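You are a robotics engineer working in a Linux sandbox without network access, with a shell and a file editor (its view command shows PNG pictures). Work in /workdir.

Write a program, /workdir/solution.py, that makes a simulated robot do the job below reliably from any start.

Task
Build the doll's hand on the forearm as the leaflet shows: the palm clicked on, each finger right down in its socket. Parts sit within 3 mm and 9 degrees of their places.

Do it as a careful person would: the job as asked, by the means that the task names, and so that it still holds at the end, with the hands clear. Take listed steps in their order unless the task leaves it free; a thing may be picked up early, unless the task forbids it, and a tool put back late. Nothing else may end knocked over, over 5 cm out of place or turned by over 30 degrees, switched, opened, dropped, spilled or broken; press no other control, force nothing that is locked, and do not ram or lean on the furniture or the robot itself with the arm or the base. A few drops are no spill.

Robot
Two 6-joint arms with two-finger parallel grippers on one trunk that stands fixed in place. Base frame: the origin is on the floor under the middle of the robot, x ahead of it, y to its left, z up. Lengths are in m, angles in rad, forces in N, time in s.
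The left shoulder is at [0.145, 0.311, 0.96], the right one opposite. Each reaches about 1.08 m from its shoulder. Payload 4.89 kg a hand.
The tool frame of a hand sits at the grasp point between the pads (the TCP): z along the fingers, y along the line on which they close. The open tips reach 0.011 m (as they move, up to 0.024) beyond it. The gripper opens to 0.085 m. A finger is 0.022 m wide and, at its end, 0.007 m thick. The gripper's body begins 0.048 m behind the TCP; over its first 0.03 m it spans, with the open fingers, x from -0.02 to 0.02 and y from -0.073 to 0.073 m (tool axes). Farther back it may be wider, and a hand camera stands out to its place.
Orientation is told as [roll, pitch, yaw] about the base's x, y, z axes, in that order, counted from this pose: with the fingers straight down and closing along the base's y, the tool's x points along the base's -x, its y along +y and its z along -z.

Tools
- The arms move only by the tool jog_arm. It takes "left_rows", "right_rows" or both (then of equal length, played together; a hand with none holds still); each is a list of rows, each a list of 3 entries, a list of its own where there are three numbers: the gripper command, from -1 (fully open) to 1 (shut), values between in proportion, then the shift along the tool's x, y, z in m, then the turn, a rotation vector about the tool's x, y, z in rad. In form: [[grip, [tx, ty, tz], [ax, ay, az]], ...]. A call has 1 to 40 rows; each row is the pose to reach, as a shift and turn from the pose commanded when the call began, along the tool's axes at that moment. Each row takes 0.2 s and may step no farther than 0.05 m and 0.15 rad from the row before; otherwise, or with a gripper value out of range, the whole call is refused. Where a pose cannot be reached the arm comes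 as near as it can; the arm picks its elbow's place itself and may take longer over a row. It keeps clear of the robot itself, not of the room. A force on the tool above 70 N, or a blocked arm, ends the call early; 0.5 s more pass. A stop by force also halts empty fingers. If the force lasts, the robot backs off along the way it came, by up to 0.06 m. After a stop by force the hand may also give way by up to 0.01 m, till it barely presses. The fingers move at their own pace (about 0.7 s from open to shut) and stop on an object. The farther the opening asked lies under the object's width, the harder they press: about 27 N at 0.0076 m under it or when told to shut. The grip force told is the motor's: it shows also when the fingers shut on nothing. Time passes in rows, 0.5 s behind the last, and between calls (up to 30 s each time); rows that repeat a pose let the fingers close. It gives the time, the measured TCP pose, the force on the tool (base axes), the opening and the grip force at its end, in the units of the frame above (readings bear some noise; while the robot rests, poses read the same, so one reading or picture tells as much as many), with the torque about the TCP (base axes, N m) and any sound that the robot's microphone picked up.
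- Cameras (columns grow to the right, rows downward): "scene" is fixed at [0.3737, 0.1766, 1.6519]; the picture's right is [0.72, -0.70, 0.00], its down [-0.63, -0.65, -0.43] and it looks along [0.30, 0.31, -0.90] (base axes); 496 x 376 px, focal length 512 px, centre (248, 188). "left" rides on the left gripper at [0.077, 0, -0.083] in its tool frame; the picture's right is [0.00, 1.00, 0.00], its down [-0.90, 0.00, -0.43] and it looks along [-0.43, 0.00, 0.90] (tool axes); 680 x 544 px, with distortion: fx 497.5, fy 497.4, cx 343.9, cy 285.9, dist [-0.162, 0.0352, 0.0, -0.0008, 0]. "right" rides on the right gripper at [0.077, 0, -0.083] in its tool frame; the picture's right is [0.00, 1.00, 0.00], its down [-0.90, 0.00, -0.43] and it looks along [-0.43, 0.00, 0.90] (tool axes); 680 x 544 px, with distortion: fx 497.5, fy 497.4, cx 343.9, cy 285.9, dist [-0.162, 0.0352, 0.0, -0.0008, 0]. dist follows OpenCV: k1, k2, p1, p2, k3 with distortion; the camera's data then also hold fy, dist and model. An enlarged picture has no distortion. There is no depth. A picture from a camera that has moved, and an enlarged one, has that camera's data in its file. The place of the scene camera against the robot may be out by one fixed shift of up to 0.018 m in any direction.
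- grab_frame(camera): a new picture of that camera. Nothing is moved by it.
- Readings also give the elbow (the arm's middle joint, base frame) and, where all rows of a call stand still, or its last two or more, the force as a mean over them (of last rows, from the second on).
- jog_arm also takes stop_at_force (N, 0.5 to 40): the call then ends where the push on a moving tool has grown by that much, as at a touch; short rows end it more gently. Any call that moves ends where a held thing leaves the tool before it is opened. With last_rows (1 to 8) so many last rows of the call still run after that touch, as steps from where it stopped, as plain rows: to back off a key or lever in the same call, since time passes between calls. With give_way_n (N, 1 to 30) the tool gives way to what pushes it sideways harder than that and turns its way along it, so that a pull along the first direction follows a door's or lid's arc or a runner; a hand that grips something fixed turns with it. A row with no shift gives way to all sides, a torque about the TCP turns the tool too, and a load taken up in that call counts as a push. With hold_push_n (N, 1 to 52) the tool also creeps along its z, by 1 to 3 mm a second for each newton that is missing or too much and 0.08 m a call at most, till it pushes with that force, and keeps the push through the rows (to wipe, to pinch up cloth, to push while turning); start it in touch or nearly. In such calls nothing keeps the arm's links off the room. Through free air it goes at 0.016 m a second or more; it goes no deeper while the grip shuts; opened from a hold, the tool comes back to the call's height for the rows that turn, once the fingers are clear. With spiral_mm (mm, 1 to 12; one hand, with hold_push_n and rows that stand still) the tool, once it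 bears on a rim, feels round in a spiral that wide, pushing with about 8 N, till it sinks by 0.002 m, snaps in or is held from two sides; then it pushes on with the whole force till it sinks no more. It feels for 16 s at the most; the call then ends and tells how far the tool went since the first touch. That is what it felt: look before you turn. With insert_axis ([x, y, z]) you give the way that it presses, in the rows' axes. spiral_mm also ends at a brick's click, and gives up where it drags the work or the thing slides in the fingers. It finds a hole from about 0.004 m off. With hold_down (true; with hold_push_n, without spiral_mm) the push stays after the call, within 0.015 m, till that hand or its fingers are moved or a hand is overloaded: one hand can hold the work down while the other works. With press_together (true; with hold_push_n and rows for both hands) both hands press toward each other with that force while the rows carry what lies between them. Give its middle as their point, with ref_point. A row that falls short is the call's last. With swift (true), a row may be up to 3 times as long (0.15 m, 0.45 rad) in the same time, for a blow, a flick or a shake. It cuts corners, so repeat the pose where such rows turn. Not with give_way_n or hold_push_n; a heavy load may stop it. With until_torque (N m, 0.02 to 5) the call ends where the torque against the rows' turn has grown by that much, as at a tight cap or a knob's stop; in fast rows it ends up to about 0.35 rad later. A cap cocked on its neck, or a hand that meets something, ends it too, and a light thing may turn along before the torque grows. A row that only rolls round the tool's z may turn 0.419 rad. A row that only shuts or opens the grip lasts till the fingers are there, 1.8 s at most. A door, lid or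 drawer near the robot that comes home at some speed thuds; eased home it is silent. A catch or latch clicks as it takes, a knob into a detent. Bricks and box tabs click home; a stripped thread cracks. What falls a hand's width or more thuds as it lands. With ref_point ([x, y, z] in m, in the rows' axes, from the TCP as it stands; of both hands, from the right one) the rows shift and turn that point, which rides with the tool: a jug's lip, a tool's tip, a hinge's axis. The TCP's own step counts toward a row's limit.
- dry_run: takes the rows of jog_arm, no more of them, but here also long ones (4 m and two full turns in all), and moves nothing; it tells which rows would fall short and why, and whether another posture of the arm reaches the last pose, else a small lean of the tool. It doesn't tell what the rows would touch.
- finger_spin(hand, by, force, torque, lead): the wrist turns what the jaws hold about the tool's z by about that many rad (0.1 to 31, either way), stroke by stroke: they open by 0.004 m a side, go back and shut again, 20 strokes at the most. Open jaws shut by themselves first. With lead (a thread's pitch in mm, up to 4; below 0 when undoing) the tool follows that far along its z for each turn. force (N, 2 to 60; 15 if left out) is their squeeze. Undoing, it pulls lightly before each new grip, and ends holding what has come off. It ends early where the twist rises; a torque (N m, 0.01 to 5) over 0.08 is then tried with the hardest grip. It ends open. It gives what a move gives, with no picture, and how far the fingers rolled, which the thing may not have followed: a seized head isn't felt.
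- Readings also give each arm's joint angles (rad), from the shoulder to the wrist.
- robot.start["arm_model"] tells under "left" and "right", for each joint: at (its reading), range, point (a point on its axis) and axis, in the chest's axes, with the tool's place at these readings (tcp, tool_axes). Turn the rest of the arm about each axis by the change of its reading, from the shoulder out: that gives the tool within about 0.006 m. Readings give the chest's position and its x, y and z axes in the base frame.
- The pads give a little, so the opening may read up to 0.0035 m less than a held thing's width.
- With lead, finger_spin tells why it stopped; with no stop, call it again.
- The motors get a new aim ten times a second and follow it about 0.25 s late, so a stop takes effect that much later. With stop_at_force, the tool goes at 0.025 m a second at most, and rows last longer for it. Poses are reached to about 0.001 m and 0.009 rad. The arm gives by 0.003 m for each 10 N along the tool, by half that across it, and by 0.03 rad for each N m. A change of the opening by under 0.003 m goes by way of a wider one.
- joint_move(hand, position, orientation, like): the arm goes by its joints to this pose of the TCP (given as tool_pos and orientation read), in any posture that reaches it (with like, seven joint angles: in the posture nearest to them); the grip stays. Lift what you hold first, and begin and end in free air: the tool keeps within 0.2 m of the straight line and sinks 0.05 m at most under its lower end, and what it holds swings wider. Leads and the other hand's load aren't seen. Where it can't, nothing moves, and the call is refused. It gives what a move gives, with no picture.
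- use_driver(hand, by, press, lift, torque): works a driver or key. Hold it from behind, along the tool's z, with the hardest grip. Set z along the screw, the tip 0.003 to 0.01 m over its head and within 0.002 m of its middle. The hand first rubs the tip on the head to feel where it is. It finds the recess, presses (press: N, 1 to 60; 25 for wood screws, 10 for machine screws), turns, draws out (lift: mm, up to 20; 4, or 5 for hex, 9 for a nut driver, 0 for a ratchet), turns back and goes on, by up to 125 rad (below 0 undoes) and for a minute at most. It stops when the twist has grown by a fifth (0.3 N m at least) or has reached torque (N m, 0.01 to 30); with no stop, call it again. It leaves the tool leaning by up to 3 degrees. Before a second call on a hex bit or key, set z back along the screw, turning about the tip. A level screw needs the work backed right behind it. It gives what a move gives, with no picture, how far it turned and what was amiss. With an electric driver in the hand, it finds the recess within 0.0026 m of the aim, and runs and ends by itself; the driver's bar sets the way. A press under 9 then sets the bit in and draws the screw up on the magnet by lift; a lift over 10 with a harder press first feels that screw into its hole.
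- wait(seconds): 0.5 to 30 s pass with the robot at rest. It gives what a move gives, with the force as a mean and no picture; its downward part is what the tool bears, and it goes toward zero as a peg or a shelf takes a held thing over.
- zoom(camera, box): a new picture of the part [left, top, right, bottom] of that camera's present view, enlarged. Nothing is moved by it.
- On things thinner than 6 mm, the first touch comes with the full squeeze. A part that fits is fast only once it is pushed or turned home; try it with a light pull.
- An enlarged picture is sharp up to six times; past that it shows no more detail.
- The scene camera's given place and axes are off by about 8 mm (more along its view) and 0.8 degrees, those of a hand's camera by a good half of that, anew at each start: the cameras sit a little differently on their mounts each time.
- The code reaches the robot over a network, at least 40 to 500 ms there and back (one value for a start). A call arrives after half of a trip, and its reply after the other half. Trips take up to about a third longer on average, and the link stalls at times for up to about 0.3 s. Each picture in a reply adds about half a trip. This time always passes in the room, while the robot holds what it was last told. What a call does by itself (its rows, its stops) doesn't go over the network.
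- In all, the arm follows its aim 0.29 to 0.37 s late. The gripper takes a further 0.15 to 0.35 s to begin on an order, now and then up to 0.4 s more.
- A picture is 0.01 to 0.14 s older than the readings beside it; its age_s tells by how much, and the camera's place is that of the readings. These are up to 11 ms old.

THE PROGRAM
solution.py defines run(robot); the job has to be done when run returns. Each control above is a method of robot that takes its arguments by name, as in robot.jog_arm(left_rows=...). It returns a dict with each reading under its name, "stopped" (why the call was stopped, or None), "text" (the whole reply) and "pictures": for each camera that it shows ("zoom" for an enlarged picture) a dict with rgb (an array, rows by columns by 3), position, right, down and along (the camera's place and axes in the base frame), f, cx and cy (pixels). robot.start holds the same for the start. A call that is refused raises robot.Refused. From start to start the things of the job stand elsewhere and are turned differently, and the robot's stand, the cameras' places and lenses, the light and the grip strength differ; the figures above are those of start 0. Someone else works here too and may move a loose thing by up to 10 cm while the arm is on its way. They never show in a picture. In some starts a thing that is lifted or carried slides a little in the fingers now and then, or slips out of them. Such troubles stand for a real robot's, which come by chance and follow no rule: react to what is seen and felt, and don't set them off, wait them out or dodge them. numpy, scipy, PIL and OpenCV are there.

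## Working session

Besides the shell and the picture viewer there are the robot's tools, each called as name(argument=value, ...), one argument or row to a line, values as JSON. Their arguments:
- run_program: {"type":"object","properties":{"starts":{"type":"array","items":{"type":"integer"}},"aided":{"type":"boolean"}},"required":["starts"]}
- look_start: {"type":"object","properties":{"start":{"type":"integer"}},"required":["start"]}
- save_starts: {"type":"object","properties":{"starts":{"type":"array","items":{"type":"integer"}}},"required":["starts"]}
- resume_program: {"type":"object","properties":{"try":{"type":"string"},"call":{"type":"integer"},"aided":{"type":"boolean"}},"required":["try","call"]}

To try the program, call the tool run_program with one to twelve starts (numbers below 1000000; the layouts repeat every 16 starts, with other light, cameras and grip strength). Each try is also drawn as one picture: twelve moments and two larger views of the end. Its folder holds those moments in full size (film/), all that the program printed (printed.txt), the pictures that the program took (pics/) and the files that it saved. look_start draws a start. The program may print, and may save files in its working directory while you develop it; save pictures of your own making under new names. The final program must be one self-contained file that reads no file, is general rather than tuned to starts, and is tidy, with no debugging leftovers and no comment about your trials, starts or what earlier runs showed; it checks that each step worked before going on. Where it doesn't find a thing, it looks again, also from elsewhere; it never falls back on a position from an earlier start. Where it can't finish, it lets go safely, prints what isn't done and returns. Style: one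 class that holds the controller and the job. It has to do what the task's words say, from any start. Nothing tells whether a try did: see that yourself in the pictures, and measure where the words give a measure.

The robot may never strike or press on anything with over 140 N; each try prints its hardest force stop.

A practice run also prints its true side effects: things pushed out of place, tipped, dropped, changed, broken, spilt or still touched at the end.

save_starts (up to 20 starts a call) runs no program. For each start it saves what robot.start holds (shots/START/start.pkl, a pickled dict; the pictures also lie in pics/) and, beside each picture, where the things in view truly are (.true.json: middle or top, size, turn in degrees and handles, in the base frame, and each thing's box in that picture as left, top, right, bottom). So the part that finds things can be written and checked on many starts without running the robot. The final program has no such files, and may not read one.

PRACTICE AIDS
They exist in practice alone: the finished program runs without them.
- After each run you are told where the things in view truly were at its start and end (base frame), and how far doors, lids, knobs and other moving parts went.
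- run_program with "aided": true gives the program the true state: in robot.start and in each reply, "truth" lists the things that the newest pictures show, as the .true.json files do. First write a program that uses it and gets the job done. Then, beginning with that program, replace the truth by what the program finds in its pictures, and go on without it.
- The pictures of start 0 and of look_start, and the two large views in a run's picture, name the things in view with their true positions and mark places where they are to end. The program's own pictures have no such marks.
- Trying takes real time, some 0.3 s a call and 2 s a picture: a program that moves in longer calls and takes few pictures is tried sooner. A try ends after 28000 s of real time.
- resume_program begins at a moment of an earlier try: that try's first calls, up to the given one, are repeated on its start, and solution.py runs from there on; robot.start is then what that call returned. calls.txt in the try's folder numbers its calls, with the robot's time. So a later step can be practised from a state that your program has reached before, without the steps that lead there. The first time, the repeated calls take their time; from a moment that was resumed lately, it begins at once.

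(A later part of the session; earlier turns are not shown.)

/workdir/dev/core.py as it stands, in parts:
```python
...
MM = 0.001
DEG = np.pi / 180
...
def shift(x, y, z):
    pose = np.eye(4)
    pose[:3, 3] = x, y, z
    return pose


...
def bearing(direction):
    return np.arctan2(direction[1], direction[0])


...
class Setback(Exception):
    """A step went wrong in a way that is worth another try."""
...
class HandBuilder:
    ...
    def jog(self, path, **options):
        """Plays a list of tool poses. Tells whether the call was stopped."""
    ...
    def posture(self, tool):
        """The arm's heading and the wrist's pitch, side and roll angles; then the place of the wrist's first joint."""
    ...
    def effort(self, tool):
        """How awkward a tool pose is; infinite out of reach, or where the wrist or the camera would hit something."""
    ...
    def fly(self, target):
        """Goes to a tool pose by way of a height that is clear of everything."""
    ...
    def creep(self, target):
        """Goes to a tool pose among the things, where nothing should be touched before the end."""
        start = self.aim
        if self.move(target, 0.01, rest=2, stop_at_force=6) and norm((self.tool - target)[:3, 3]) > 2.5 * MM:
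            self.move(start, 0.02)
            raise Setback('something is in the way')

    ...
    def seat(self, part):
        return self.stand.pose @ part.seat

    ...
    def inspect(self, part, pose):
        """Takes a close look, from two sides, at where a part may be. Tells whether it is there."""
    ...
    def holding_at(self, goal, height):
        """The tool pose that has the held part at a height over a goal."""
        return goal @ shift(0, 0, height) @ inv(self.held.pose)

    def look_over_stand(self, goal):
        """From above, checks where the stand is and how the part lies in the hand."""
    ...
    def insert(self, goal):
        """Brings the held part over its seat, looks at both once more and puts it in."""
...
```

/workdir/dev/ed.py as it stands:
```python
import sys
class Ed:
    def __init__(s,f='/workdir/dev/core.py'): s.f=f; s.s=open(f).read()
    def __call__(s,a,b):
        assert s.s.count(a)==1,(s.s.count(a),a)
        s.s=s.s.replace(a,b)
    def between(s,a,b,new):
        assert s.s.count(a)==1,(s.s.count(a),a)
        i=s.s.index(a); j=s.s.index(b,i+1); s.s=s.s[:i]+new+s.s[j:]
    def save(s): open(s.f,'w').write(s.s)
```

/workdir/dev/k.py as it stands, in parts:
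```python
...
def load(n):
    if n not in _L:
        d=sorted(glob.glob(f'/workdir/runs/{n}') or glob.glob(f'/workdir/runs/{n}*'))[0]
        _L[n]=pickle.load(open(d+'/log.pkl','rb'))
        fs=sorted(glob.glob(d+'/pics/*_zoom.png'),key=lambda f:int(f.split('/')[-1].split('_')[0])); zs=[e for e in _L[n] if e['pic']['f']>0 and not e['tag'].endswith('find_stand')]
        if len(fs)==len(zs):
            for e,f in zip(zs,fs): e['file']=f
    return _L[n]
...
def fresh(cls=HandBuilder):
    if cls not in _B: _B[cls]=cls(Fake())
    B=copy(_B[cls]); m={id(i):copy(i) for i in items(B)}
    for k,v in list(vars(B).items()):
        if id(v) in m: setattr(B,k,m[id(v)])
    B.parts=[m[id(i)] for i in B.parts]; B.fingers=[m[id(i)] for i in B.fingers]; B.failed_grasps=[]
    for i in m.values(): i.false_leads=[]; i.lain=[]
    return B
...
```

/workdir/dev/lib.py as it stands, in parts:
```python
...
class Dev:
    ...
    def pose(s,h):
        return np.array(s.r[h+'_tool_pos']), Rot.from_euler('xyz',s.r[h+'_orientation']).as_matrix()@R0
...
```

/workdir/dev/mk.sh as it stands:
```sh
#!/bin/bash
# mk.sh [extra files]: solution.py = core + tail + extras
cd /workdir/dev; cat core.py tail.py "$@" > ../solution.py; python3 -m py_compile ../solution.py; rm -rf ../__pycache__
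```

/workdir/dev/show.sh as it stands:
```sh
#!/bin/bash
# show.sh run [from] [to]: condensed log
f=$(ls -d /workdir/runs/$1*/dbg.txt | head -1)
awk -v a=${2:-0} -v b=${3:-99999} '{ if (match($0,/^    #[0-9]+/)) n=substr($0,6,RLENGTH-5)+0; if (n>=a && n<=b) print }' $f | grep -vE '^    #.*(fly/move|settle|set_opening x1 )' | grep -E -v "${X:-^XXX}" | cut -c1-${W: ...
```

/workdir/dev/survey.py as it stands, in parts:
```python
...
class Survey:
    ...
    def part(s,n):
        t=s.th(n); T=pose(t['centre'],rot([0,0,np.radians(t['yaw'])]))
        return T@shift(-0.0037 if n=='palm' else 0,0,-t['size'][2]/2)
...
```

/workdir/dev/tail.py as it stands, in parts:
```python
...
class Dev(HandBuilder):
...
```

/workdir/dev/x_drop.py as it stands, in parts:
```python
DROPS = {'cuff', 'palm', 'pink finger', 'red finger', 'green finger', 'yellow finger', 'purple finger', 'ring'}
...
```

```bash
cd /workdir/dev; W=260 X='take_stock|^        (board|tang|rack|ring|cuff|palm|green|purple|pink|red)|track_stand|look_twice|PIC|let_go|fly/creep' ./show.sh 040_start87 440 545 | grep -vE "grasp/(creep|set)" | cut -c1-330 | head -70
```

```text
    #440 t=1054 place/make_room/slide/creep/move x4 at [710.4 523.2 757.1] rpy [ 0.  0. -7.] err [ 1.2  1.2 -1.7] [-2.  4.  5.] F [-1.2, 0.4, -0.7] op 0.0849 {'stop_at_force': 6}  
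    #441 t=1056 place/make_room/slide/set_opening x4 at [710.2 522.9 757.7] rpy [ 0.  0. -7.] err [ 0.2 -0.3 -0.6] [-2. -0.  2.] F [-0.7, 0.4, 2.6] op 0.0801   
    #442 t=1060 place/make_room/slide/move x14 at [711.2 556.8 756.4] rpy [-0. -0. -6.] err [ 0.  -2.1  0. ] [ 2. -3. -7.] F [0.2, -4.6, 7.9] op 0.0801 {'stop_at_force': 25}  
  follow_stand [2.1s] [-0.  -0.   1.1] tilt 0 yaw -93 (true 0 -93 age 0)
  make_room [2.4s] slid [-35.2  10.1   0. ] [-0.3 34.9  0. ]
===== yellow finger
        yellow finger: [ 1.3 -0.3 -1.2] tilt 89 yaw 1 (true 90 -101 age 0)
  inspect [1.0s] yellow finger [ 1.3 -0.3  0.9] tilt 90 yaw -12 (true 90 -101 age 0)
  plan [2.6s] lie None awk False leeway 0.002 run 0.04 cost 10.1 opening 18 in part [-21.7   0.   55.5] z [1.0, 0.0, -0.0] take [ 16.8   0.    0.  -28.3] put [ -5.  -90.3  32.5  -0.6]
  grasp [0.1s] op 8.1 [ 0.2 -0.4 -0.1] tilt 90 yaw -67 (true 90 -102 age 0)
    #459 t=1099 place/lift/move x7 at [699.8 474.6 776.3] rpy [ -0.  -0. -11.] err [0.1 0.7 0.6] [ 3. -2. -1.] F [0.5, 0.1, -1.2] op 0.0081   
  track_held [0.1s] q [0.79, 0.79, 0.79] in hand [55.7 -0.3 23. ] moved [ 0.2 -0.3  1.4] [0. 0. 0.] vs truth [ 0.2 -0.3 -0.3] tilt 92 yaw -170 (true 92 -81 age 0)
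    #466 t=1118 place/insert/creep/move x7 at [544.7 372.1 965.3] rpy [ 64. -89. -36.] err [-32.5  -0.9  -0.1] [-9.  9.  3.] F [-0.3, 0.2, -0.8] op 0.0081 {'stop_at_force': 6}  
  SETBACK the arm was held up
  track_held [0.0s] q [0.8, 0.8, 0.8] in hand [55.7 -0.5 22.5] moved [ 0.2 -0.5  0.9] [ 0.  0. -0.] vs truth [-0.2  0.   0.4] tilt 90 yaw -44 (true 90 -101 age 0)
    #471 t=1143 put_back/set_down/lower/move x16 at [699.9 474.2 756.6] rpy [ -0.  -0. -11.] err [-0.   0.  -1.1] [ 2. -1. -0.] F [0.3, -0.9, 2.9] op 0.0081 {'stop_at_force': 4}  
  follow_stand [1.7s] [ 0.  -0.1  1.1] tilt 0 yaw -93 (true 0 -93 age 0)
===== yellow finger
        yellow finger: [ 1.4  0.3 -1.3] tilt 90 yaw 76 (true 90 -101 age 0)
  inspect [1.0s] yellow finger [1.4 0.3 0.9] tilt 90 yaw -12 (true 90 -101 age 0)
  plan [2.8s] lie None awk True leeway 0.002 run 0.04 cost 10.1 opening 18 in part [-21.7   0.   55.5] z [1.0, 0.0, -0.0] take [ 16.8   0.    0.  -29. ] put [ -5.  -90.3  32.4  -0.6]
  make_room [0.0s] slid [-35.2  10.1   0. ] [-0.3 34.9  0. ]
  grasp [0.1s] op 8.1 [-0.1 -0.4  0.9] tilt 90 yaw -56 (true 90 -102 age 0)
    #488 t=1181 place/lift/move x7 at [700.9 473.2 777. ] rpy [ -0.  -0. -11.] err [-2.1 -0.7 -0.3] [ 2. -2. -3.] F [-0.4, 0.0, 0.5] op 0.0081   
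  track_held [0.0s] q [0.75, 0.75, 0.75] in hand [54.7  0.2 22.9] moved [-0.8  0.2  1.3] [-0.  0.  0.] vs truth [-0.6  0.1  0.3] tilt 91 yaw -171 (true 91 -82 age 0)
    #495 t=1198 place/insert/creep/move x7 at [546.8 371.7 964.3] rpy [ 90. -89. -62.] err [-32.5  -2.    1.4] [-8.  5.  2.] F [0.7, 0.2, 0.0] op 0.0081 {'stop_at_force': 6}  
  SETBACK the arm was held up
  track_held [0.1s] q [0.79, 0.79, 0.69] in hand [54.7 -0.3 22.3] moved [-0.8 -0.3  0.7] [ 0.   0.  -0.1] vs truth [-0.7 -0.1  1.1] tilt 90 yaw -36 (true 90 -101 age 0)
    #500 t=1222 put_back/set_down/lower/move x15 at [699.5 474.5 757. ] rpy [  0.   0. -12.] err [-0.9  0.1 -1.7] [-2.  3.  5.] F [0.2, 0.9, 0.5] op 0.0081 {'stop_at_force': 4} stopped in row 15 (left hand): the force on the tool changed by as much as was aske
  follow_stand [1.6s] [ 0.2 -0.4  1.1] tilt 0 yaw -92 (true 0 -93 age 0)
===== yellow finger
        yellow finger: [ 0.9 -0.  -0.9] tilt 90 yaw -100 (true 90 -102 age 0)
  inspect [0.9s] yellow finger [ 0.9 -0.   0.9] tilt 90 yaw -12 (true 90 -102 age 0)
  plan [2.8s] lie None awk True leeway 0.002 run 0.04 cost 10.1 opening 18 in part [-21.7   0.   55.5] z [1.0, 0.0, -0.0] take [ 16.8   0.    0.  -28.3] put [ -5.  -90.3  32.6  -0.6]
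  make_room [0.0s] slid [-35.2  10.1   0. ] [-0.3 34.9  0. ]
  grasp [0.1s] op 7.9 [ 0.  -0.3  0.9] tilt 90 yaw 79 (true 90 -101 age 0)
    #517 t=1260 place/lift/move x7 at [700.6 473.9 777.1] rpy [  0.   0. -11.] err [ 0.5 -2.1  0.5] [-0.  0.  0.] F [-0.6, 0.2, -0.2] op 0.0079   
  track_held [0.0s] q [0.77, 0.77, 0.77] in hand [56.6 -0.5 23.1] moved [ 1.1 -0.4  1.5] [ 0.   0.  -0.1] vs truth [-0.9 -0.5  0.8] tilt 91 yaw -161 (true 91 -82 age 0)
    #524 t=1278 place/insert/creep/move x7 at [545.5 373.4 964.9] rpy [ 75. -89. -47.] err [-31.2  -0.2   1.2] [-6.  7. -0.] F [-0.3, 0.0, -0.7] op 0.0079 {'stop_at_force': 6}  
  SETBACK the arm was held up
  SETBACK the yellow finger slipped out
  follow_stand [1.9s] [-0.  -0.4  1.1] tilt 0 yaw -92 (true 0 -93 age 0)
===== yellow finger
  check [0.3s] 
        yellow finger: [-1.2 -1.3  8.4] tilt 96 yaw -163 (true 90 -101 age 0)
        yellow finger: [ 0.3 -0.  -0.4] tilt 90 yaw 46 (true 90 -101 age 0)
  inspect [0.9s] yellow finger [ 0.3 -0.   0.9] tilt 90 yaw -11 (true 90 -101 age 0)
  plan [1.1s] lie None awk True leeway 0.002 run 0.04 cost 7.8 opening 18 in part [-21.3   0.   56.3] z [0.71, 0.0, -0.71] take [ 11.8  42.6  16.2 -16.9] put [ -9.1 -21.8  40.9  58.2]
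  make_room [0.0s] slid [-35.2  10.1   0. ] [-0.3 34.9  0. ]
  grasp [0.1s] op 8.0 [ 0.5 -0.   0.8] tilt 90 yaw -11 (true 89 -94 age 0)
    #545 t=1326 place/lift/move x7 at [666.  479.7 775.2] rpy [  0.  45. -11.] err [-0.6  1.1  1.2] [ 2. -5.  3.] F [0.0, 0.0, 0.6] op 0.008   
```

```bash
cd /workdir/dev; grep -A1 -h "#466 \|#465 " ../runs/040_start87/dbg.txt | cut -c1-600; sed -n '466,467p' ../runs/040_start87/calls.txt | cut -c1-300; python3 - <<'E'
from k import *
start,states=pickle.load(open('/workdir/runs/040_start87/states.pkl','rb'))
B=fresh(); B.shoulder=np.add(start['chest position'], start['arm_model']['left']['point'][0]); print(B.shoulder)
S=states[465]; B.bench=S['bench']; B.stand.pose=S['items']['stand'][0]
for dz in (0,-0.01,-0.02,-0.03,-0.04):
    T=shift(0,0,dz)@S['aim']; a,(o,u)=B.posture(T); print(T[:3,3]*1e3,a/DEG,o,u,np.hypot(o,u),B.effort(T))
print(start['arm_model']['left']['range'])
E
```

```text
    #465 t=1116 build/place/insert/fly/creep/move x16 at [542.3 373.4 969.6] rpy [109. -89. -81.] err [ 1.3  1.4 -1.6] [1. 1. 4.] F [0.0, 0.1, -0.6] op 0.0081 {'stop_at_force': 6}  
    #466 t=1118 build/place/insert/creep/move x7 at [544.7 372.1 965.3] rpy [ 64. -89. -36.] err [-32.5  -0.9  -0.1] [-9.  9.  3.] F [-0.3, 0.2, -0.8] op 0.0081 {'stop_at_force': 6}  
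  SETBACK the arm was held up
466 1118.4 s jog_arm
467 1119.9 s jog_arm
[0.06 0.42 0.96]
[542.3 373.4 969.6] [ -5.17 -90.26  32.55  -0.78] 0.28098451646315015 -0.09121376317332364 0.2954187690114991 4.206456644595138
[542.3 373.4 959.6] [ -5.17 -90.26  32.55  -0.78] 0.28098451646315015 -0.10121376317332365 0.2986578717324155 4.206456644595138
[542.3 373.4 949.6] [ -5.17 -90.26  32.55  -0.78] 0.28098451646315015 -0.11121376317332365 0.3021933149677577 4.206456644595138
[542.3 373.4 939.6] [ -5.17 -90.26  32.55  -0.78] 0.28098451646315015 -0.12121376317332366 0.30601482786732553 4.206456644595138
[542.3 373.4 929.6] [ -5.17 -90.26  32.55  -0.78] 0.28098451646315015 -0.13121376317332367 0.3101118348888597 4.206456644595138
[[-2.96706, 2.96706], [-1.65806, 1.95477], [0.0, 0.0], [0.03491, 2.86234], [-1.15192, 4.76475], [-2.96706, 2.96706], [-3.05433, 3.05433]]
```

```bash
cd /workdir/dev; cp core.py core_040.py; cat > /tmp/e.py <<'E'
import sys; sys.path.insert(0,'/workdir/dev')
from ed import Ed
e=Ed()
e("""        if norm(camera - min(camera @ forearm, 0) * forearm) < 0.11:
""","""        if slope + pitch < -3 or norm(camera - min(camera @ forearm, 0) * forearm) < 0.11:
""")
e("""(12 if part.kind == 'hoop' else 3.5) * DEG""","""(12 if part.kind == 'hoop' else 6) * DEG""")
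e("""        lying = part in self.fingers and abs(part.pose[2, 2]) < 0.7
        for lean, yaw in product((0.35, 0.05, -0.2), (0, -1.3, 1.3)):
            along = bearing(part.pose[:3, 2]) if lying else heading + yaw
""","""        rise = part.pose[2, 2] if part in self.fingers else 1
        for lean, yaw in product((0.35, 0.05, -0.2) if rise > -0.85 else (0.8,), (0, -1.3, 1.3)):
            along = bearing(part.pose[:3, 2]) if abs(rise) < 0.7 else heading + yaw
""")
e("""        \"\"\"Two pictures of a point, a little apart (across a lying finger), from where the least is in the way.\"\"\"
""","""        \"\"\"Two pictures of a point, a little apart, from where the least is in the way.

        They are taken across a finger that lies, and from low down if it stands on its coloured tip.
        \"\"\"
""")
e("""        \"\"\"Finds a part: where it was last seen, else on sweeps of the bench. A finger may have caught on the hand.\"\"\"
""","""        \"\"\"Finds a part: where it was last seen, else on sweeps of the bench or caught near its seat.\"\"\"
""")
e("""        by_the_hand = norm((likely - self.stand.pose[:3, 3])[:2]) < 0.1
""","""        may_catch, by_the_hand = part in (self.cuff, *self.fingers), norm((likely - self.stand.pose[:3, 3])[:2]) < 0.1
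""")
e("""            if part.kind == 'finger' and (by_the_hand or least < 0.4) and self.inspect(part, self.seat(part)):
""","""            if may_catch and (by_the_hand or least < 0.4) and self.inspect(part, self.seat(part)):
""")
e("""            inside = height < part.entry - 4 * MM
""","""            if height < -6 * MM:
                return False
            inside = height < part.entry - 4 * MM
""")
e.save()
E
python3 /tmp/e.py; awk 'length>120' core.py; python3 - <<'E'
import sys; sys.path.insert(0,'/workdir/dev')
from k import *
B=fresh(); print(B.cuff in (B.cuff,*B.fingers), B.palm in (B.cuff,*B.fingers), B.ring in (B.cuff,*B.fingers), B.fingers[3] in (B.cuff,*B.fingers), None in B.fingers)
E
grep -n "false_leads" core.py
```

```text
True False False True False
168:                           pose=None, last_seen=None, pressed=False, done=False, false_leads=[], lain=[], **more)
672:                and all(norm((place - lead)[:2]) > 0.025 for lead in item.false_leads))
926:                part.false_leads.append(point)
955:            part.false_leads = []
1401:                part.false_leads, part.pose = [apply(part.pose, part.middle)], None
```

```bash
cd /workdir/dev; cat > x_drop2.py <<'E'


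Dev.lift = HandBuilder.lift


def drop_insert(s, goal):
    part = s.held.part
    if part.name not in DROPS:
        return HandBuilder.insert(s, goal)
    DROPS.discard(part.name)
    rng = np.random.default_rng(int(s.robot.start['pictures']['left']['f'] * 100) + s.robot.n)
    s.look_over_stand(goal)
    aside = shift(*rng.normal(0, 0.004 if part is s.cuff else 0.001, 2), 0)
    s.fly(aside @ s.holding_at(s.stand.pose @ goal, part.entry + 0.045))
    s.creep(aside @ s.holding_at(s.stand.pose @ goal, part.entry + rng.uniform(0.007, 0.045)))
    s.grip, s.held = 1 - 2 * (s.held.grip.width + 10) / 85, None
    s.jog([s.aim] * 4)
    s.grip, part.pose, part.last_seen = -1.0, None, s.tool[:3, 3]
    raise Setback(f'DROP the {part.name}')


Dev.insert = drop_insert
MAXCALLS = 900
E
./mk.sh x_drop.py x_drop2.py
```

```text
(no output)
```

run_program(
  starts=[83,85,86,88,89,90,92,95],
  aided=true,
)

```text
start 83: the program ran to its end; ended at 1351 s after 557 calls; force stops 0; side effects: none; picture: runs/041_start83/film.png
truly, at the start (base frame, m): forearm stand middle [0.627, 0.423, 0.783], turned -100.0 degrees; lace cuff middle [0.604, 0.288, 0.743], turned -99.0 degrees; purple-tipped finger middle [0.605, 0.557, 0.761], turned -99.0 degrees; pink-tipped finger middle [0.598, 0.51, 0.758], turned -99.0 degrees; red-tipped thumb middle [0.646, 0.527, 0.757], turned -99.0 degrees; yellow-tipped finger middle [0.694, 0.543, 0.764], turned -99.0 degrees; green-tipped finger middle [0.687, 0.496, 0.762], turned -99.0 degrees; gold ring middle [0.639, 0.245, 0.742], turned 66.0 degrees; doll palm middle [0.698, 0.229, 0.754], turned 3.0 degrees; finger rack middle [0.646, 0.527, 0.74], turned -99.0 degrees; small parts board middle [0.608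, 0.288, 0.74], turned -99.0 degrees
truly, at the end (base frame, m): forearm stand middle [0.609, 0.438, 0.783], turned -103.0 degrees; purple-tipped finger middle [0.604, 0.417, 0.878], turned 169.0 degrees; pink-tipped finger middle [0.614, 0.46, 0.872], turned 118.0 degrees; red-tipped thumb middle [0.601, 0.405, 0.852], turned 22.0 degrees; yellow-tipped finger middle [0.607, 0.432, 0.885], turned -145.0 degrees; green-tipped finger middle [0.61, 0.447, 0.879], turned 20.0 degrees; gold ring middle [0.607, 0.432, 0.873], turned 179.0 degrees; doll palm middle [0.608, 0.434, 0.846], turned -102.0 degrees; small parts board middle [0.608, 0.288, 0.74], turned -99.0 degrees; finger rack middle [0.646, 0.526, 0.74], turned -99.0 degrees; hand leaflet middle [0.933, 0.393, 0.863], turned -98.0 degrees
cuff #18 ok ; palm #68 ok .|no room to take|.; pink #165 ok gripper missed|.; red #253 ok .; green #327 ok ; yellow #375 ok .; purple #453 ok .; ring #529 ok ; []
calls 557 pictures 144 t 1350 cpu 135

start 85: the program ran to its end; ended at 994 s after 459 calls; force stops 0; side effects: none; picture: runs/041_start85/film.png
truly, at the start (base frame, m): forearm stand middle [0.634, 0.415, 0.783], turned -107.0 degrees; lace cuff middle [0.585, 0.293, 0.743], turned 162.0 degrees; purple-tipped finger middle [0.605, 0.557, 0.761], turned -99.0 degrees; pink-tipped finger middle [0.598, 0.51, 0.758], turned -99.0 degrees; red-tipped thumb middle [0.646, 0.527, 0.757], turned -99.0 degrees; yellow-tipped finger middle [0.694, 0.543, 0.764], turned -99.0 degrees; green-tipped finger middle [0.687, 0.496, 0.762], turned -99.0 degrees; gold ring middle [0.683, 0.212, 0.734], turned -165.0 degrees; doll palm middle [0.737, 0.245, 0.754], turned 155.0 degrees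; finger rack middle [0.646, 0.527, 0.74], turned -99.0 degrees; small parts board middle [0.607, 0.296, 0.74], turned -86.0 degrees
truly, at the end (base frame, m): forearm stand middle [0.609, 0.439, 0.783], turned -106.0 degrees; lace cuff middle [0.609, 0.438, 0.809], turned -172.0 degrees; purple-tipped finger middle [0.603, 0.419, 0.878], turned -168.0 degrees; pink-tipped finger middle [0.616, 0.461, 0.871], turned -32.0 degrees; red-tipped thumb middle [0.598, 0.407, 0.852], turned 128.0 degrees; yellow-tipped finger middle [0.607, 0.433, 0.885], turned -21.0 degrees; green-tipped finger middle [0.611, 0.447, 0.88], turned 31.0 degrees; gold ring middle [0.607, 0.433, 0.873], turned -73.0 degrees; doll palm middle [0.608, 0.435, 0.846], turned -109.0 degrees; small parts board middle [0.608, 0.296, 0.74], turned -86.0 degrees; finger rack middle [0.646, 0.528, 0.74], turned -99.0 degrees; hand leaflet middle [0.966, 0.406, 0.863], turned -96.0 degrees
cuff #18 ok ; palm #72 ok ; pink #107 ok .; red #179 ok .; green #253 ok ; yellow #302 ok ; purple #337 ok .|.; ring #432 ok ; []
calls 459 pictures 119 t 994 cpu 82

start 86: the program ran to its end; ended at 1179 s after 518 calls; force stops 0; side effects: none; picture: runs/041_start86/film.png
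truly, at the start (base frame, m): forearm stand middle [0.656, 0.37, 0.783], turned -78.0 degrees; lace cuff middle [0.604, 0.211, 0.741], turned 114.0 degrees; purple-tipped finger middle [0.647, 0.523, 0.761], turned -107.0 degrees; pink-tipped finger middle [0.633, 0.477, 0.758], turned -107.0 degrees; red-tipped thumb middle [0.683, 0.486, 0.757], turned -107.0 degrees; yellow-tipped finger middle [0.733, 0.496, 0.764], turned -107.0 degrees; green-tipped finger middle [0.719, 0.45, 0.762], turned -107.0 degrees; gold ring middle [0.659, 0.193, 0.734], turned 120.0 degrees; doll palm middle [0.698, 0.24, 0.762], turned -99.0 degrees; finger rack middle [0.683, 0.486, 0.74], turned -107.0 degrees; small parts board middle [0.643, 0.252, 0.74], turned -99.0 degrees
truly, at the end (base frame, m): forearm stand middle [0.656, 0.371, 0.783], turned -78.0 degrees; lace cuff middle [0.656, 0.371, 0.809], turned -136.0 degrees; purple-tipped finger middle [0.66, 0.35, 0.878], turned 101.0 degrees; pink-tipped finger middle [0.651, 0.393, 0.871], turned -155.0 degrees; red-tipped thumb middle [0.663, 0.338, 0.852], turned 81.0 degrees; yellow-tipped finger middle [0.657, 0.365, 0.885], turned -51.0 degrees; green-tipped finger middle [0.654, 0.379, 0.879], turned -1.0 degrees; gold ring middle [0.658, 0.365, 0.874], turned 146.0 degrees; doll palm middle [0.657, 0.367, 0.846], turned -78.0 degrees; small parts board middle [0.643, 0.252, 0.74], turned -99.0 degrees; finger rack middle [0.683, 0.486, 0.74], turned -107.0 degrees; hand leaflet middle [0.945, 0.372, 0.863], turned -115.0 degrees
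cuff #18 ok ; palm #76 ok .|slipped out|.|.; pink #205 ok ; red #259 ok ; green #316 ok ; yellow #364 ok ; purple #400 ok slipped out|.; ring #473 ok ; []
calls 518 pictures 137 t 1179 cpu 106

start 88: the program ran to its end; ended at 1613 s after 612 calls; force stops 0; side effects: none; picture: runs/041_start88/film.png
truly, at the start (base frame, m): forearm stand middle [0.604, 0.39, 0.783], turned -124.0 degrees; lace cuff middle [0.567, 0.239, 0.739], turned 14.0 degrees; purple-tipped finger middle [0.605, 0.558, 0.761], turned -99.0 degrees; pink-tipped finger middle [0.597, 0.51, 0.758], turned -99.0 degrees; red-tipped thumb middle [0.646, 0.527, 0.757], turned -99.0 degrees; yellow-tipped finger middle [0.694, 0.544, 0.764], turned -99.0 degrees; green-tipped finger middle [0.686, 0.496, 0.762], turned -99.0 degrees; gold ring middle [0.593, 0.292, 0.742], turned -28.0 degrees; doll palm middle [0.659, 0.274, 0.762], turned -101.0 degrees; finger rack middle [0.646, 0.527, 0.74], turned -99.0 degrees; small parts board middle [0.604, 0.289, 0.74], turned -101.0 degrees; closed laptop middle [0.726, 0.782, 0.738], turned -9.0 degrees
truly, at the end (base frame, m): forearm stand middle [0.622, 0.421, 0.783], turned -125.0 degrees; lace cuff middle [0.622, 0.42, 0.809], turned 112.0 degrees; purple-tipped finger middle [0.578, 0.346, 0.734], turned 90.0 degrees; pink-tipped finger middle [0.635, 0.44, 0.872], turned 67.0 degrees; red-tipped thumb middle [0.605, 0.392, 0.852], turned -101.0 degrees; yellow-tipped finger middle [0.619, 0.415, 0.885], turned -81.0 degrees; green-tipped finger middle [0.627, 0.428, 0.879], turned -162.0 degrees; gold ring middle [0.62, 0.416, 0.874], turned 34.0 degrees; doll palm middle [0.62, 0.418, 0.846], turned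 -122.0 degrees; small parts board middle [0.605, 0.289, 0.74], turned -101.0 degrees; finger rack middle [0.655, 0.563, 0.74], turned -98.0 degrees; hand leaflet middle [0.93, 0.419, 0.863], turned -108.0 degrees
cuff #18 ok ; palm #74 ok .|.|.; pink #193 ok ; red #247 ok .; green #321 ok .|.; yellow #416 ok ; purple #451 FAIL [578, 346, 734] t90 .|no room to take|something in way|something in way|something in way|something in way|something in way; ring #586 ok ; []
calls 612 pictures 167 t 1612 cpu 174

start 89: the program ran to its end; ended at 1170 s after 515 calls; force stops 0; side effects: none; picture: runs/041_start89/film.png
truly, at the start (base frame, m): forearm stand middle [0.656, 0.389, 0.783], turned -98.0 degrees; lace cuff middle [0.606, 0.262, 0.743], turned 103.0 degrees; purple-tipped finger middle [0.662, 0.523, 0.761], turned -93.0 degrees; pink-tipped finger middle [0.659, 0.475, 0.758], turned -93.0 degrees; red-tipped thumb middle [0.705, 0.496, 0.757], turned -93.0 degrees; yellow-tipped finger middle [0.752, 0.518, 0.764], turned -93.0 degrees; green-tipped finger middle [0.749, 0.47, 0.762], turned -93.0 degrees; gold ring middle [0.798, 0.171, 0.734], turned -70.0 degrees; doll palm middle [0.678, 0.205, 0.762], turned -110.0 degrees; small parts board middle [0.643, 0.252, 0.74], turned -99.0 degrees
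truly, at the end (base frame, m): forearm stand middle [0.687, 0.406, 0.783], turned -91.0 degrees; lace cuff middle [0.687, 0.406, 0.809], turned 105.0 degrees; purple-tipped finger middle [0.686, 0.385, 0.878], turned 159.0 degrees; pink-tipped finger middle [0.688, 0.429, 0.872], turned -86.0 degrees; red-tipped thumb middle [0.686, 0.372, 0.852], turned 110.0 degrees; yellow-tipped finger middle [0.687, 0.4, 0.885], turned -53.0 degrees; green-tipped finger middle [0.687, 0.414, 0.88], turned -131.0 degrees; gold ring middle [0.687, 0.4, 0.873], turned 55.0 degrees; doll palm middle [0.687, 0.402, 0.846], turned -92.0 degrees; small parts board middle [0.644, 0.252, 0.74], turned -99.0 degrees; finger rack middle [0.705, 0.533, 0.74], turned -93.0 degrees; hand leaflet middle [0.997, 0.377, 0.863], turned -108.0 degrees
cuff #18 ok ; palm #68 ok ; pink #103 ok .|.; red #192 ok gripper missed|.; green #283 ok .; yellow #361 ok ; purple #396 ok .; ring #471 ok ; []
calls 515 pictures 132 t 1170 cpu 104

start 90: the program ran to its end; ended at 1916 s after 656 calls; force stops 0; side effects: hand leaflet is still touched; picture: runs/041_start90/film.png
truly, at the start (base frame, m): forearm stand middle [0.664, 0.376, 0.783], turned -68.0 degrees; lace cuff middle [0.605, 0.219, 0.743], turned -4.0 degrees; purple-tipped finger middle [0.636, 0.525, 0.761], turned -92.0 degrees; pink-tipped finger middle [0.634, 0.477, 0.758], turned -92.0 degrees; red-tipped thumb middle [0.68, 0.5, 0.757], turned -92.0 degrees; yellow-tipped finger middle [0.726, 0.522, 0.764], turned -92.0 degrees; green-tipped finger middle [0.724, 0.474, 0.762], turned -92.0 degrees; gold ring middle [0.576, 0.293, 0.742], turned -3.0 degrees; doll palm middle [0.771, 0.177, 0.754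], turned -139.0 degrees; small parts board middle [0.643, 0.252, 0.74], turned -99.0 degrees; finger rack middle [0.68, 0.5, 0.74], turned -92.0 degrees
truly, at the end (base frame, m): forearm stand middle [0.664, 0.376, 0.783], turned -69.0 degrees; lace cuff middle [0.661, 0.375, 0.819], turned -78.0 degrees; purple-tipped finger middle [0.636, 0.525, 0.761], turned -92.0 degrees; pink-tipped finger middle [0.634, 0.477, 0.758], turned -92.0 degrees; red-tipped thumb middle [0.68, 0.5, 0.757], turned -92.0 degrees; yellow-tipped finger middle [0.726, 0.522, 0.764], turned -92.0 degrees; green-tipped finger middle [0.724, 0.474, 0.762], turned -92.0 degrees; gold ring middle [0.576, 0.293, 0.742], turned -3.0 degrees; doll palm middle [0.66, 0.372, 0.854], turned -70.0 degrees; hand leaflet middle [0.983, 0.447, 0.863], turned -102.0 degrees; small parts board middle [0.643, 0.252, 0.74], turned -99.0 degrees; finger rack middle [0.68, 0.5, 0.74], turned -92.0 degrees
cuff #18 ok slipped out; palm #87 FAIL [660, 372, 854] t16 not where it was|LOST; ['palm', 'pink finger', 'red finger', 'green finger', 'yellow finger', 'purple finger', 'ring']
calls 656 pictures 306 t 1916 cpu 965

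start 92: the program ran to its end; ended at 931 s after 436 calls; force stops 0; side effects: none; picture: runs/041_start92/film.png
truly, at the start (base frame, m): forearm stand middle [0.627, 0.337, 0.783], turned -99.0 degrees; lace cuff middle [0.63, 0.211, 0.743], turned -106.0 degrees; purple-tipped finger middle [0.608, 0.493, 0.761], turned -97.0 degrees; pink-tipped finger middle [0.601, 0.445, 0.758], turned -97.0 degrees; red-tipped thumb middle [0.649, 0.463, 0.757], turned -97.0 degrees; yellow-tipped finger middle [0.697, 0.481, 0.764], turned -97.0 degrees; green-tipped finger middle [0.691, 0.434, 0.762], turned -97.0 degrees; gold ring middle [0.55, 0.199, 0.742], turned -169.0 degrees; doll palm middle [0.686, 0.19, 0.762], turned -106.0 degrees; small parts board middle [0.634, 0.209, 0.74], turned -106.0 degrees; finger rack middle [0.649, 0.463, 0.74], turned -97.0 degrees
truly, at the end (base frame, m): forearm stand middle [0.645, 0.307, 0.783], turned -98.0 degrees; lace cuff middle [0.645, 0.307, 0.809], turned -92.0 degrees; purple-tipped finger middle [0.642, 0.287, 0.878], turned 82.0 degrees; pink-tipped finger middle [0.649, 0.33, 0.871], turned -50.0 degrees; red-tipped thumb middle [0.64, 0.274, 0.852], turned 148.0 degrees; yellow-tipped finger middle [0.645, 0.301, 0.885], turned -52.0 degrees; green-tipped finger middle [0.646, 0.316, 0.88], turned 33.0 degrees; gold ring middle [0.644, 0.301, 0.873], turned -109.0 degrees; doll palm middle [0.645, 0.303, 0.846], turned -98.0 degrees; small parts board middle [0.634, 0.209, 0.74], turned -106.0 degrees; finger rack middle [0.648, 0.5, 0.74], turned -98.0 degrees; hand leaflet middle [0.952, 0.328, 0.863], turned -90.0 degrees
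cuff #18 ok ; palm #68 ok ; pink #103 ok .|.; red #192 ok ; green #249 ok ; yellow #297 ok ; purple #332 ok .; ring #410 ok ; []
calls 436 pictures 114 t 930 cpu 76

start 95: the program ran to its end; ended at 1494 s after 605 calls; force stops 0; side effects: none; picture: runs/041_start95/film.png
truly, at the start (base frame, m): forearm stand middle [0.844, 0.199, 0.783], turned -175.0 degrees; lace cuff middle [0.69, 0.07, 0.735], turned 127.0 degrees; purple-tipped finger middle [0.922, 0.316, 0.761], turned -144.0 degrees; pink-tipped finger middle [0.883, 0.288, 0.758], turned -144.0 degrees; red-tipped thumb middle [0.929, 0.266, 0.757], turned -144.0 degrees; yellow-tipped finger middle [0.975, 0.243, 0.764], turned -144.0 degrees; green-tipped finger middle [0.936, 0.215, 0.762], turned -144.0 degrees; gold ring middle [0.709, 0.184, 0.742], turned 140.0 degrees; doll palm middle [0.752, 0.052, 0.762], turned -73.0 degrees; small parts board middle [0.733, 0.123, 0.74], turned -144.0 degrees
truly, at the end (base frame, m): forearm stand middle [0.844, 0.199, 0.783], turned -175.0 degrees; lace cuff middle [0.844, 0.198, 0.809], turned 111.0 degrees; purple-tipped finger middle [0.823, 0.197, 0.878], turned -39.0 degrees; pink-tipped finger middle [0.866, 0.202, 0.872], turned 167.0 degrees; red-tipped thumb middle [0.81, 0.196, 0.852], turned -94.0 degrees; yellow-tipped finger middle [0.838, 0.199, 0.885], turned -97.0 degrees; green-tipped finger middle [0.853, 0.2, 0.879], turned -44.0 degrees; gold ring middle [0.839, 0.198, 0.874], turned 98.0 degrees; doll palm middle [0.84, 0.199, 0.846], turned -174.0 degrees; small parts board middle [0.733, 0.123, 0.74], turned -144.0 degrees; finger rack middle [0.961, 0.282, 0.74], turned -144.0 degrees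; pencil case middle [0.401, -0.624, 0.892], turned -169.0 degrees; hand leaflet middle [1.062, -0.009, 0.863], turned -153.0 degrees
cuff #18 ok ; palm #68 ok ; pink #103 ok .|.|not where it was; red #256 ok .|.; green #356 ok .; yellow #433 ok ; purple #471 ok .; ring #551 ok ; []
calls 605 pictures 164 t 1494 cpu 91
```

```bash
cd /workdir; ls; ls dev; wc -l dev/core.py solution.py; cat dev/mk.sh
```

```text
dev
pics
runs
shots
solution.py
start0
v
a.py
brief.py
c1.py
c2.py
cases.pkl
core.py
core_017.py
core_018.py
core_019.py
core_025.py
core_027.py
core_031.py
core_034.py
core_035.py
core_039.py
core_040.py
d1.py
d2.py
d3.py
d4.py
e1.py
ed.py
f1.py
f2.py
f3.py
fin.py
g1.py
g2.py
g3.py
geo.py
h.py
h1.py
h2.py
h3.py
h4.py
h5.py
ins.sh
k.py
k1.py
k2.py
k3.py
k4.py
k5.py
k6.py
lib.py
m1.py
mc.py
mk.sh
p1.py
p2.py
p3.py
p4.py
p5.py
p6.py
q1.py
r1.py
r2.py
r3.py
res.py
sheet.py
show.sh
survey.py
t1.py
t2.py
t3.py
t4.py
t5.py
t6.py
t7.py
t8.py
t9.py
tail.py
u1.py
u2.py
u3.py
u4.py
vis.py
x_drag.py
x_drop.py
x_drop2.py
x_dry.py
x_half.py
x_ins.py
x_prof.py
x_res.py
x_ring.py
x_ring2.py
x_seat.py
x_short.py
z1.py
z2.py
z3.py
  1421 dev/core.py
  1686 solution.py
  3107 total
#!/bin/bash
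# mk.sh [extra files]: solution.py = core + tail + extras
cd /workdir/dev; cat core.py tail.py "$@" > ../solution.py; python3 -m py_compile ../solution.py; rm -rf ../__pycache__
```

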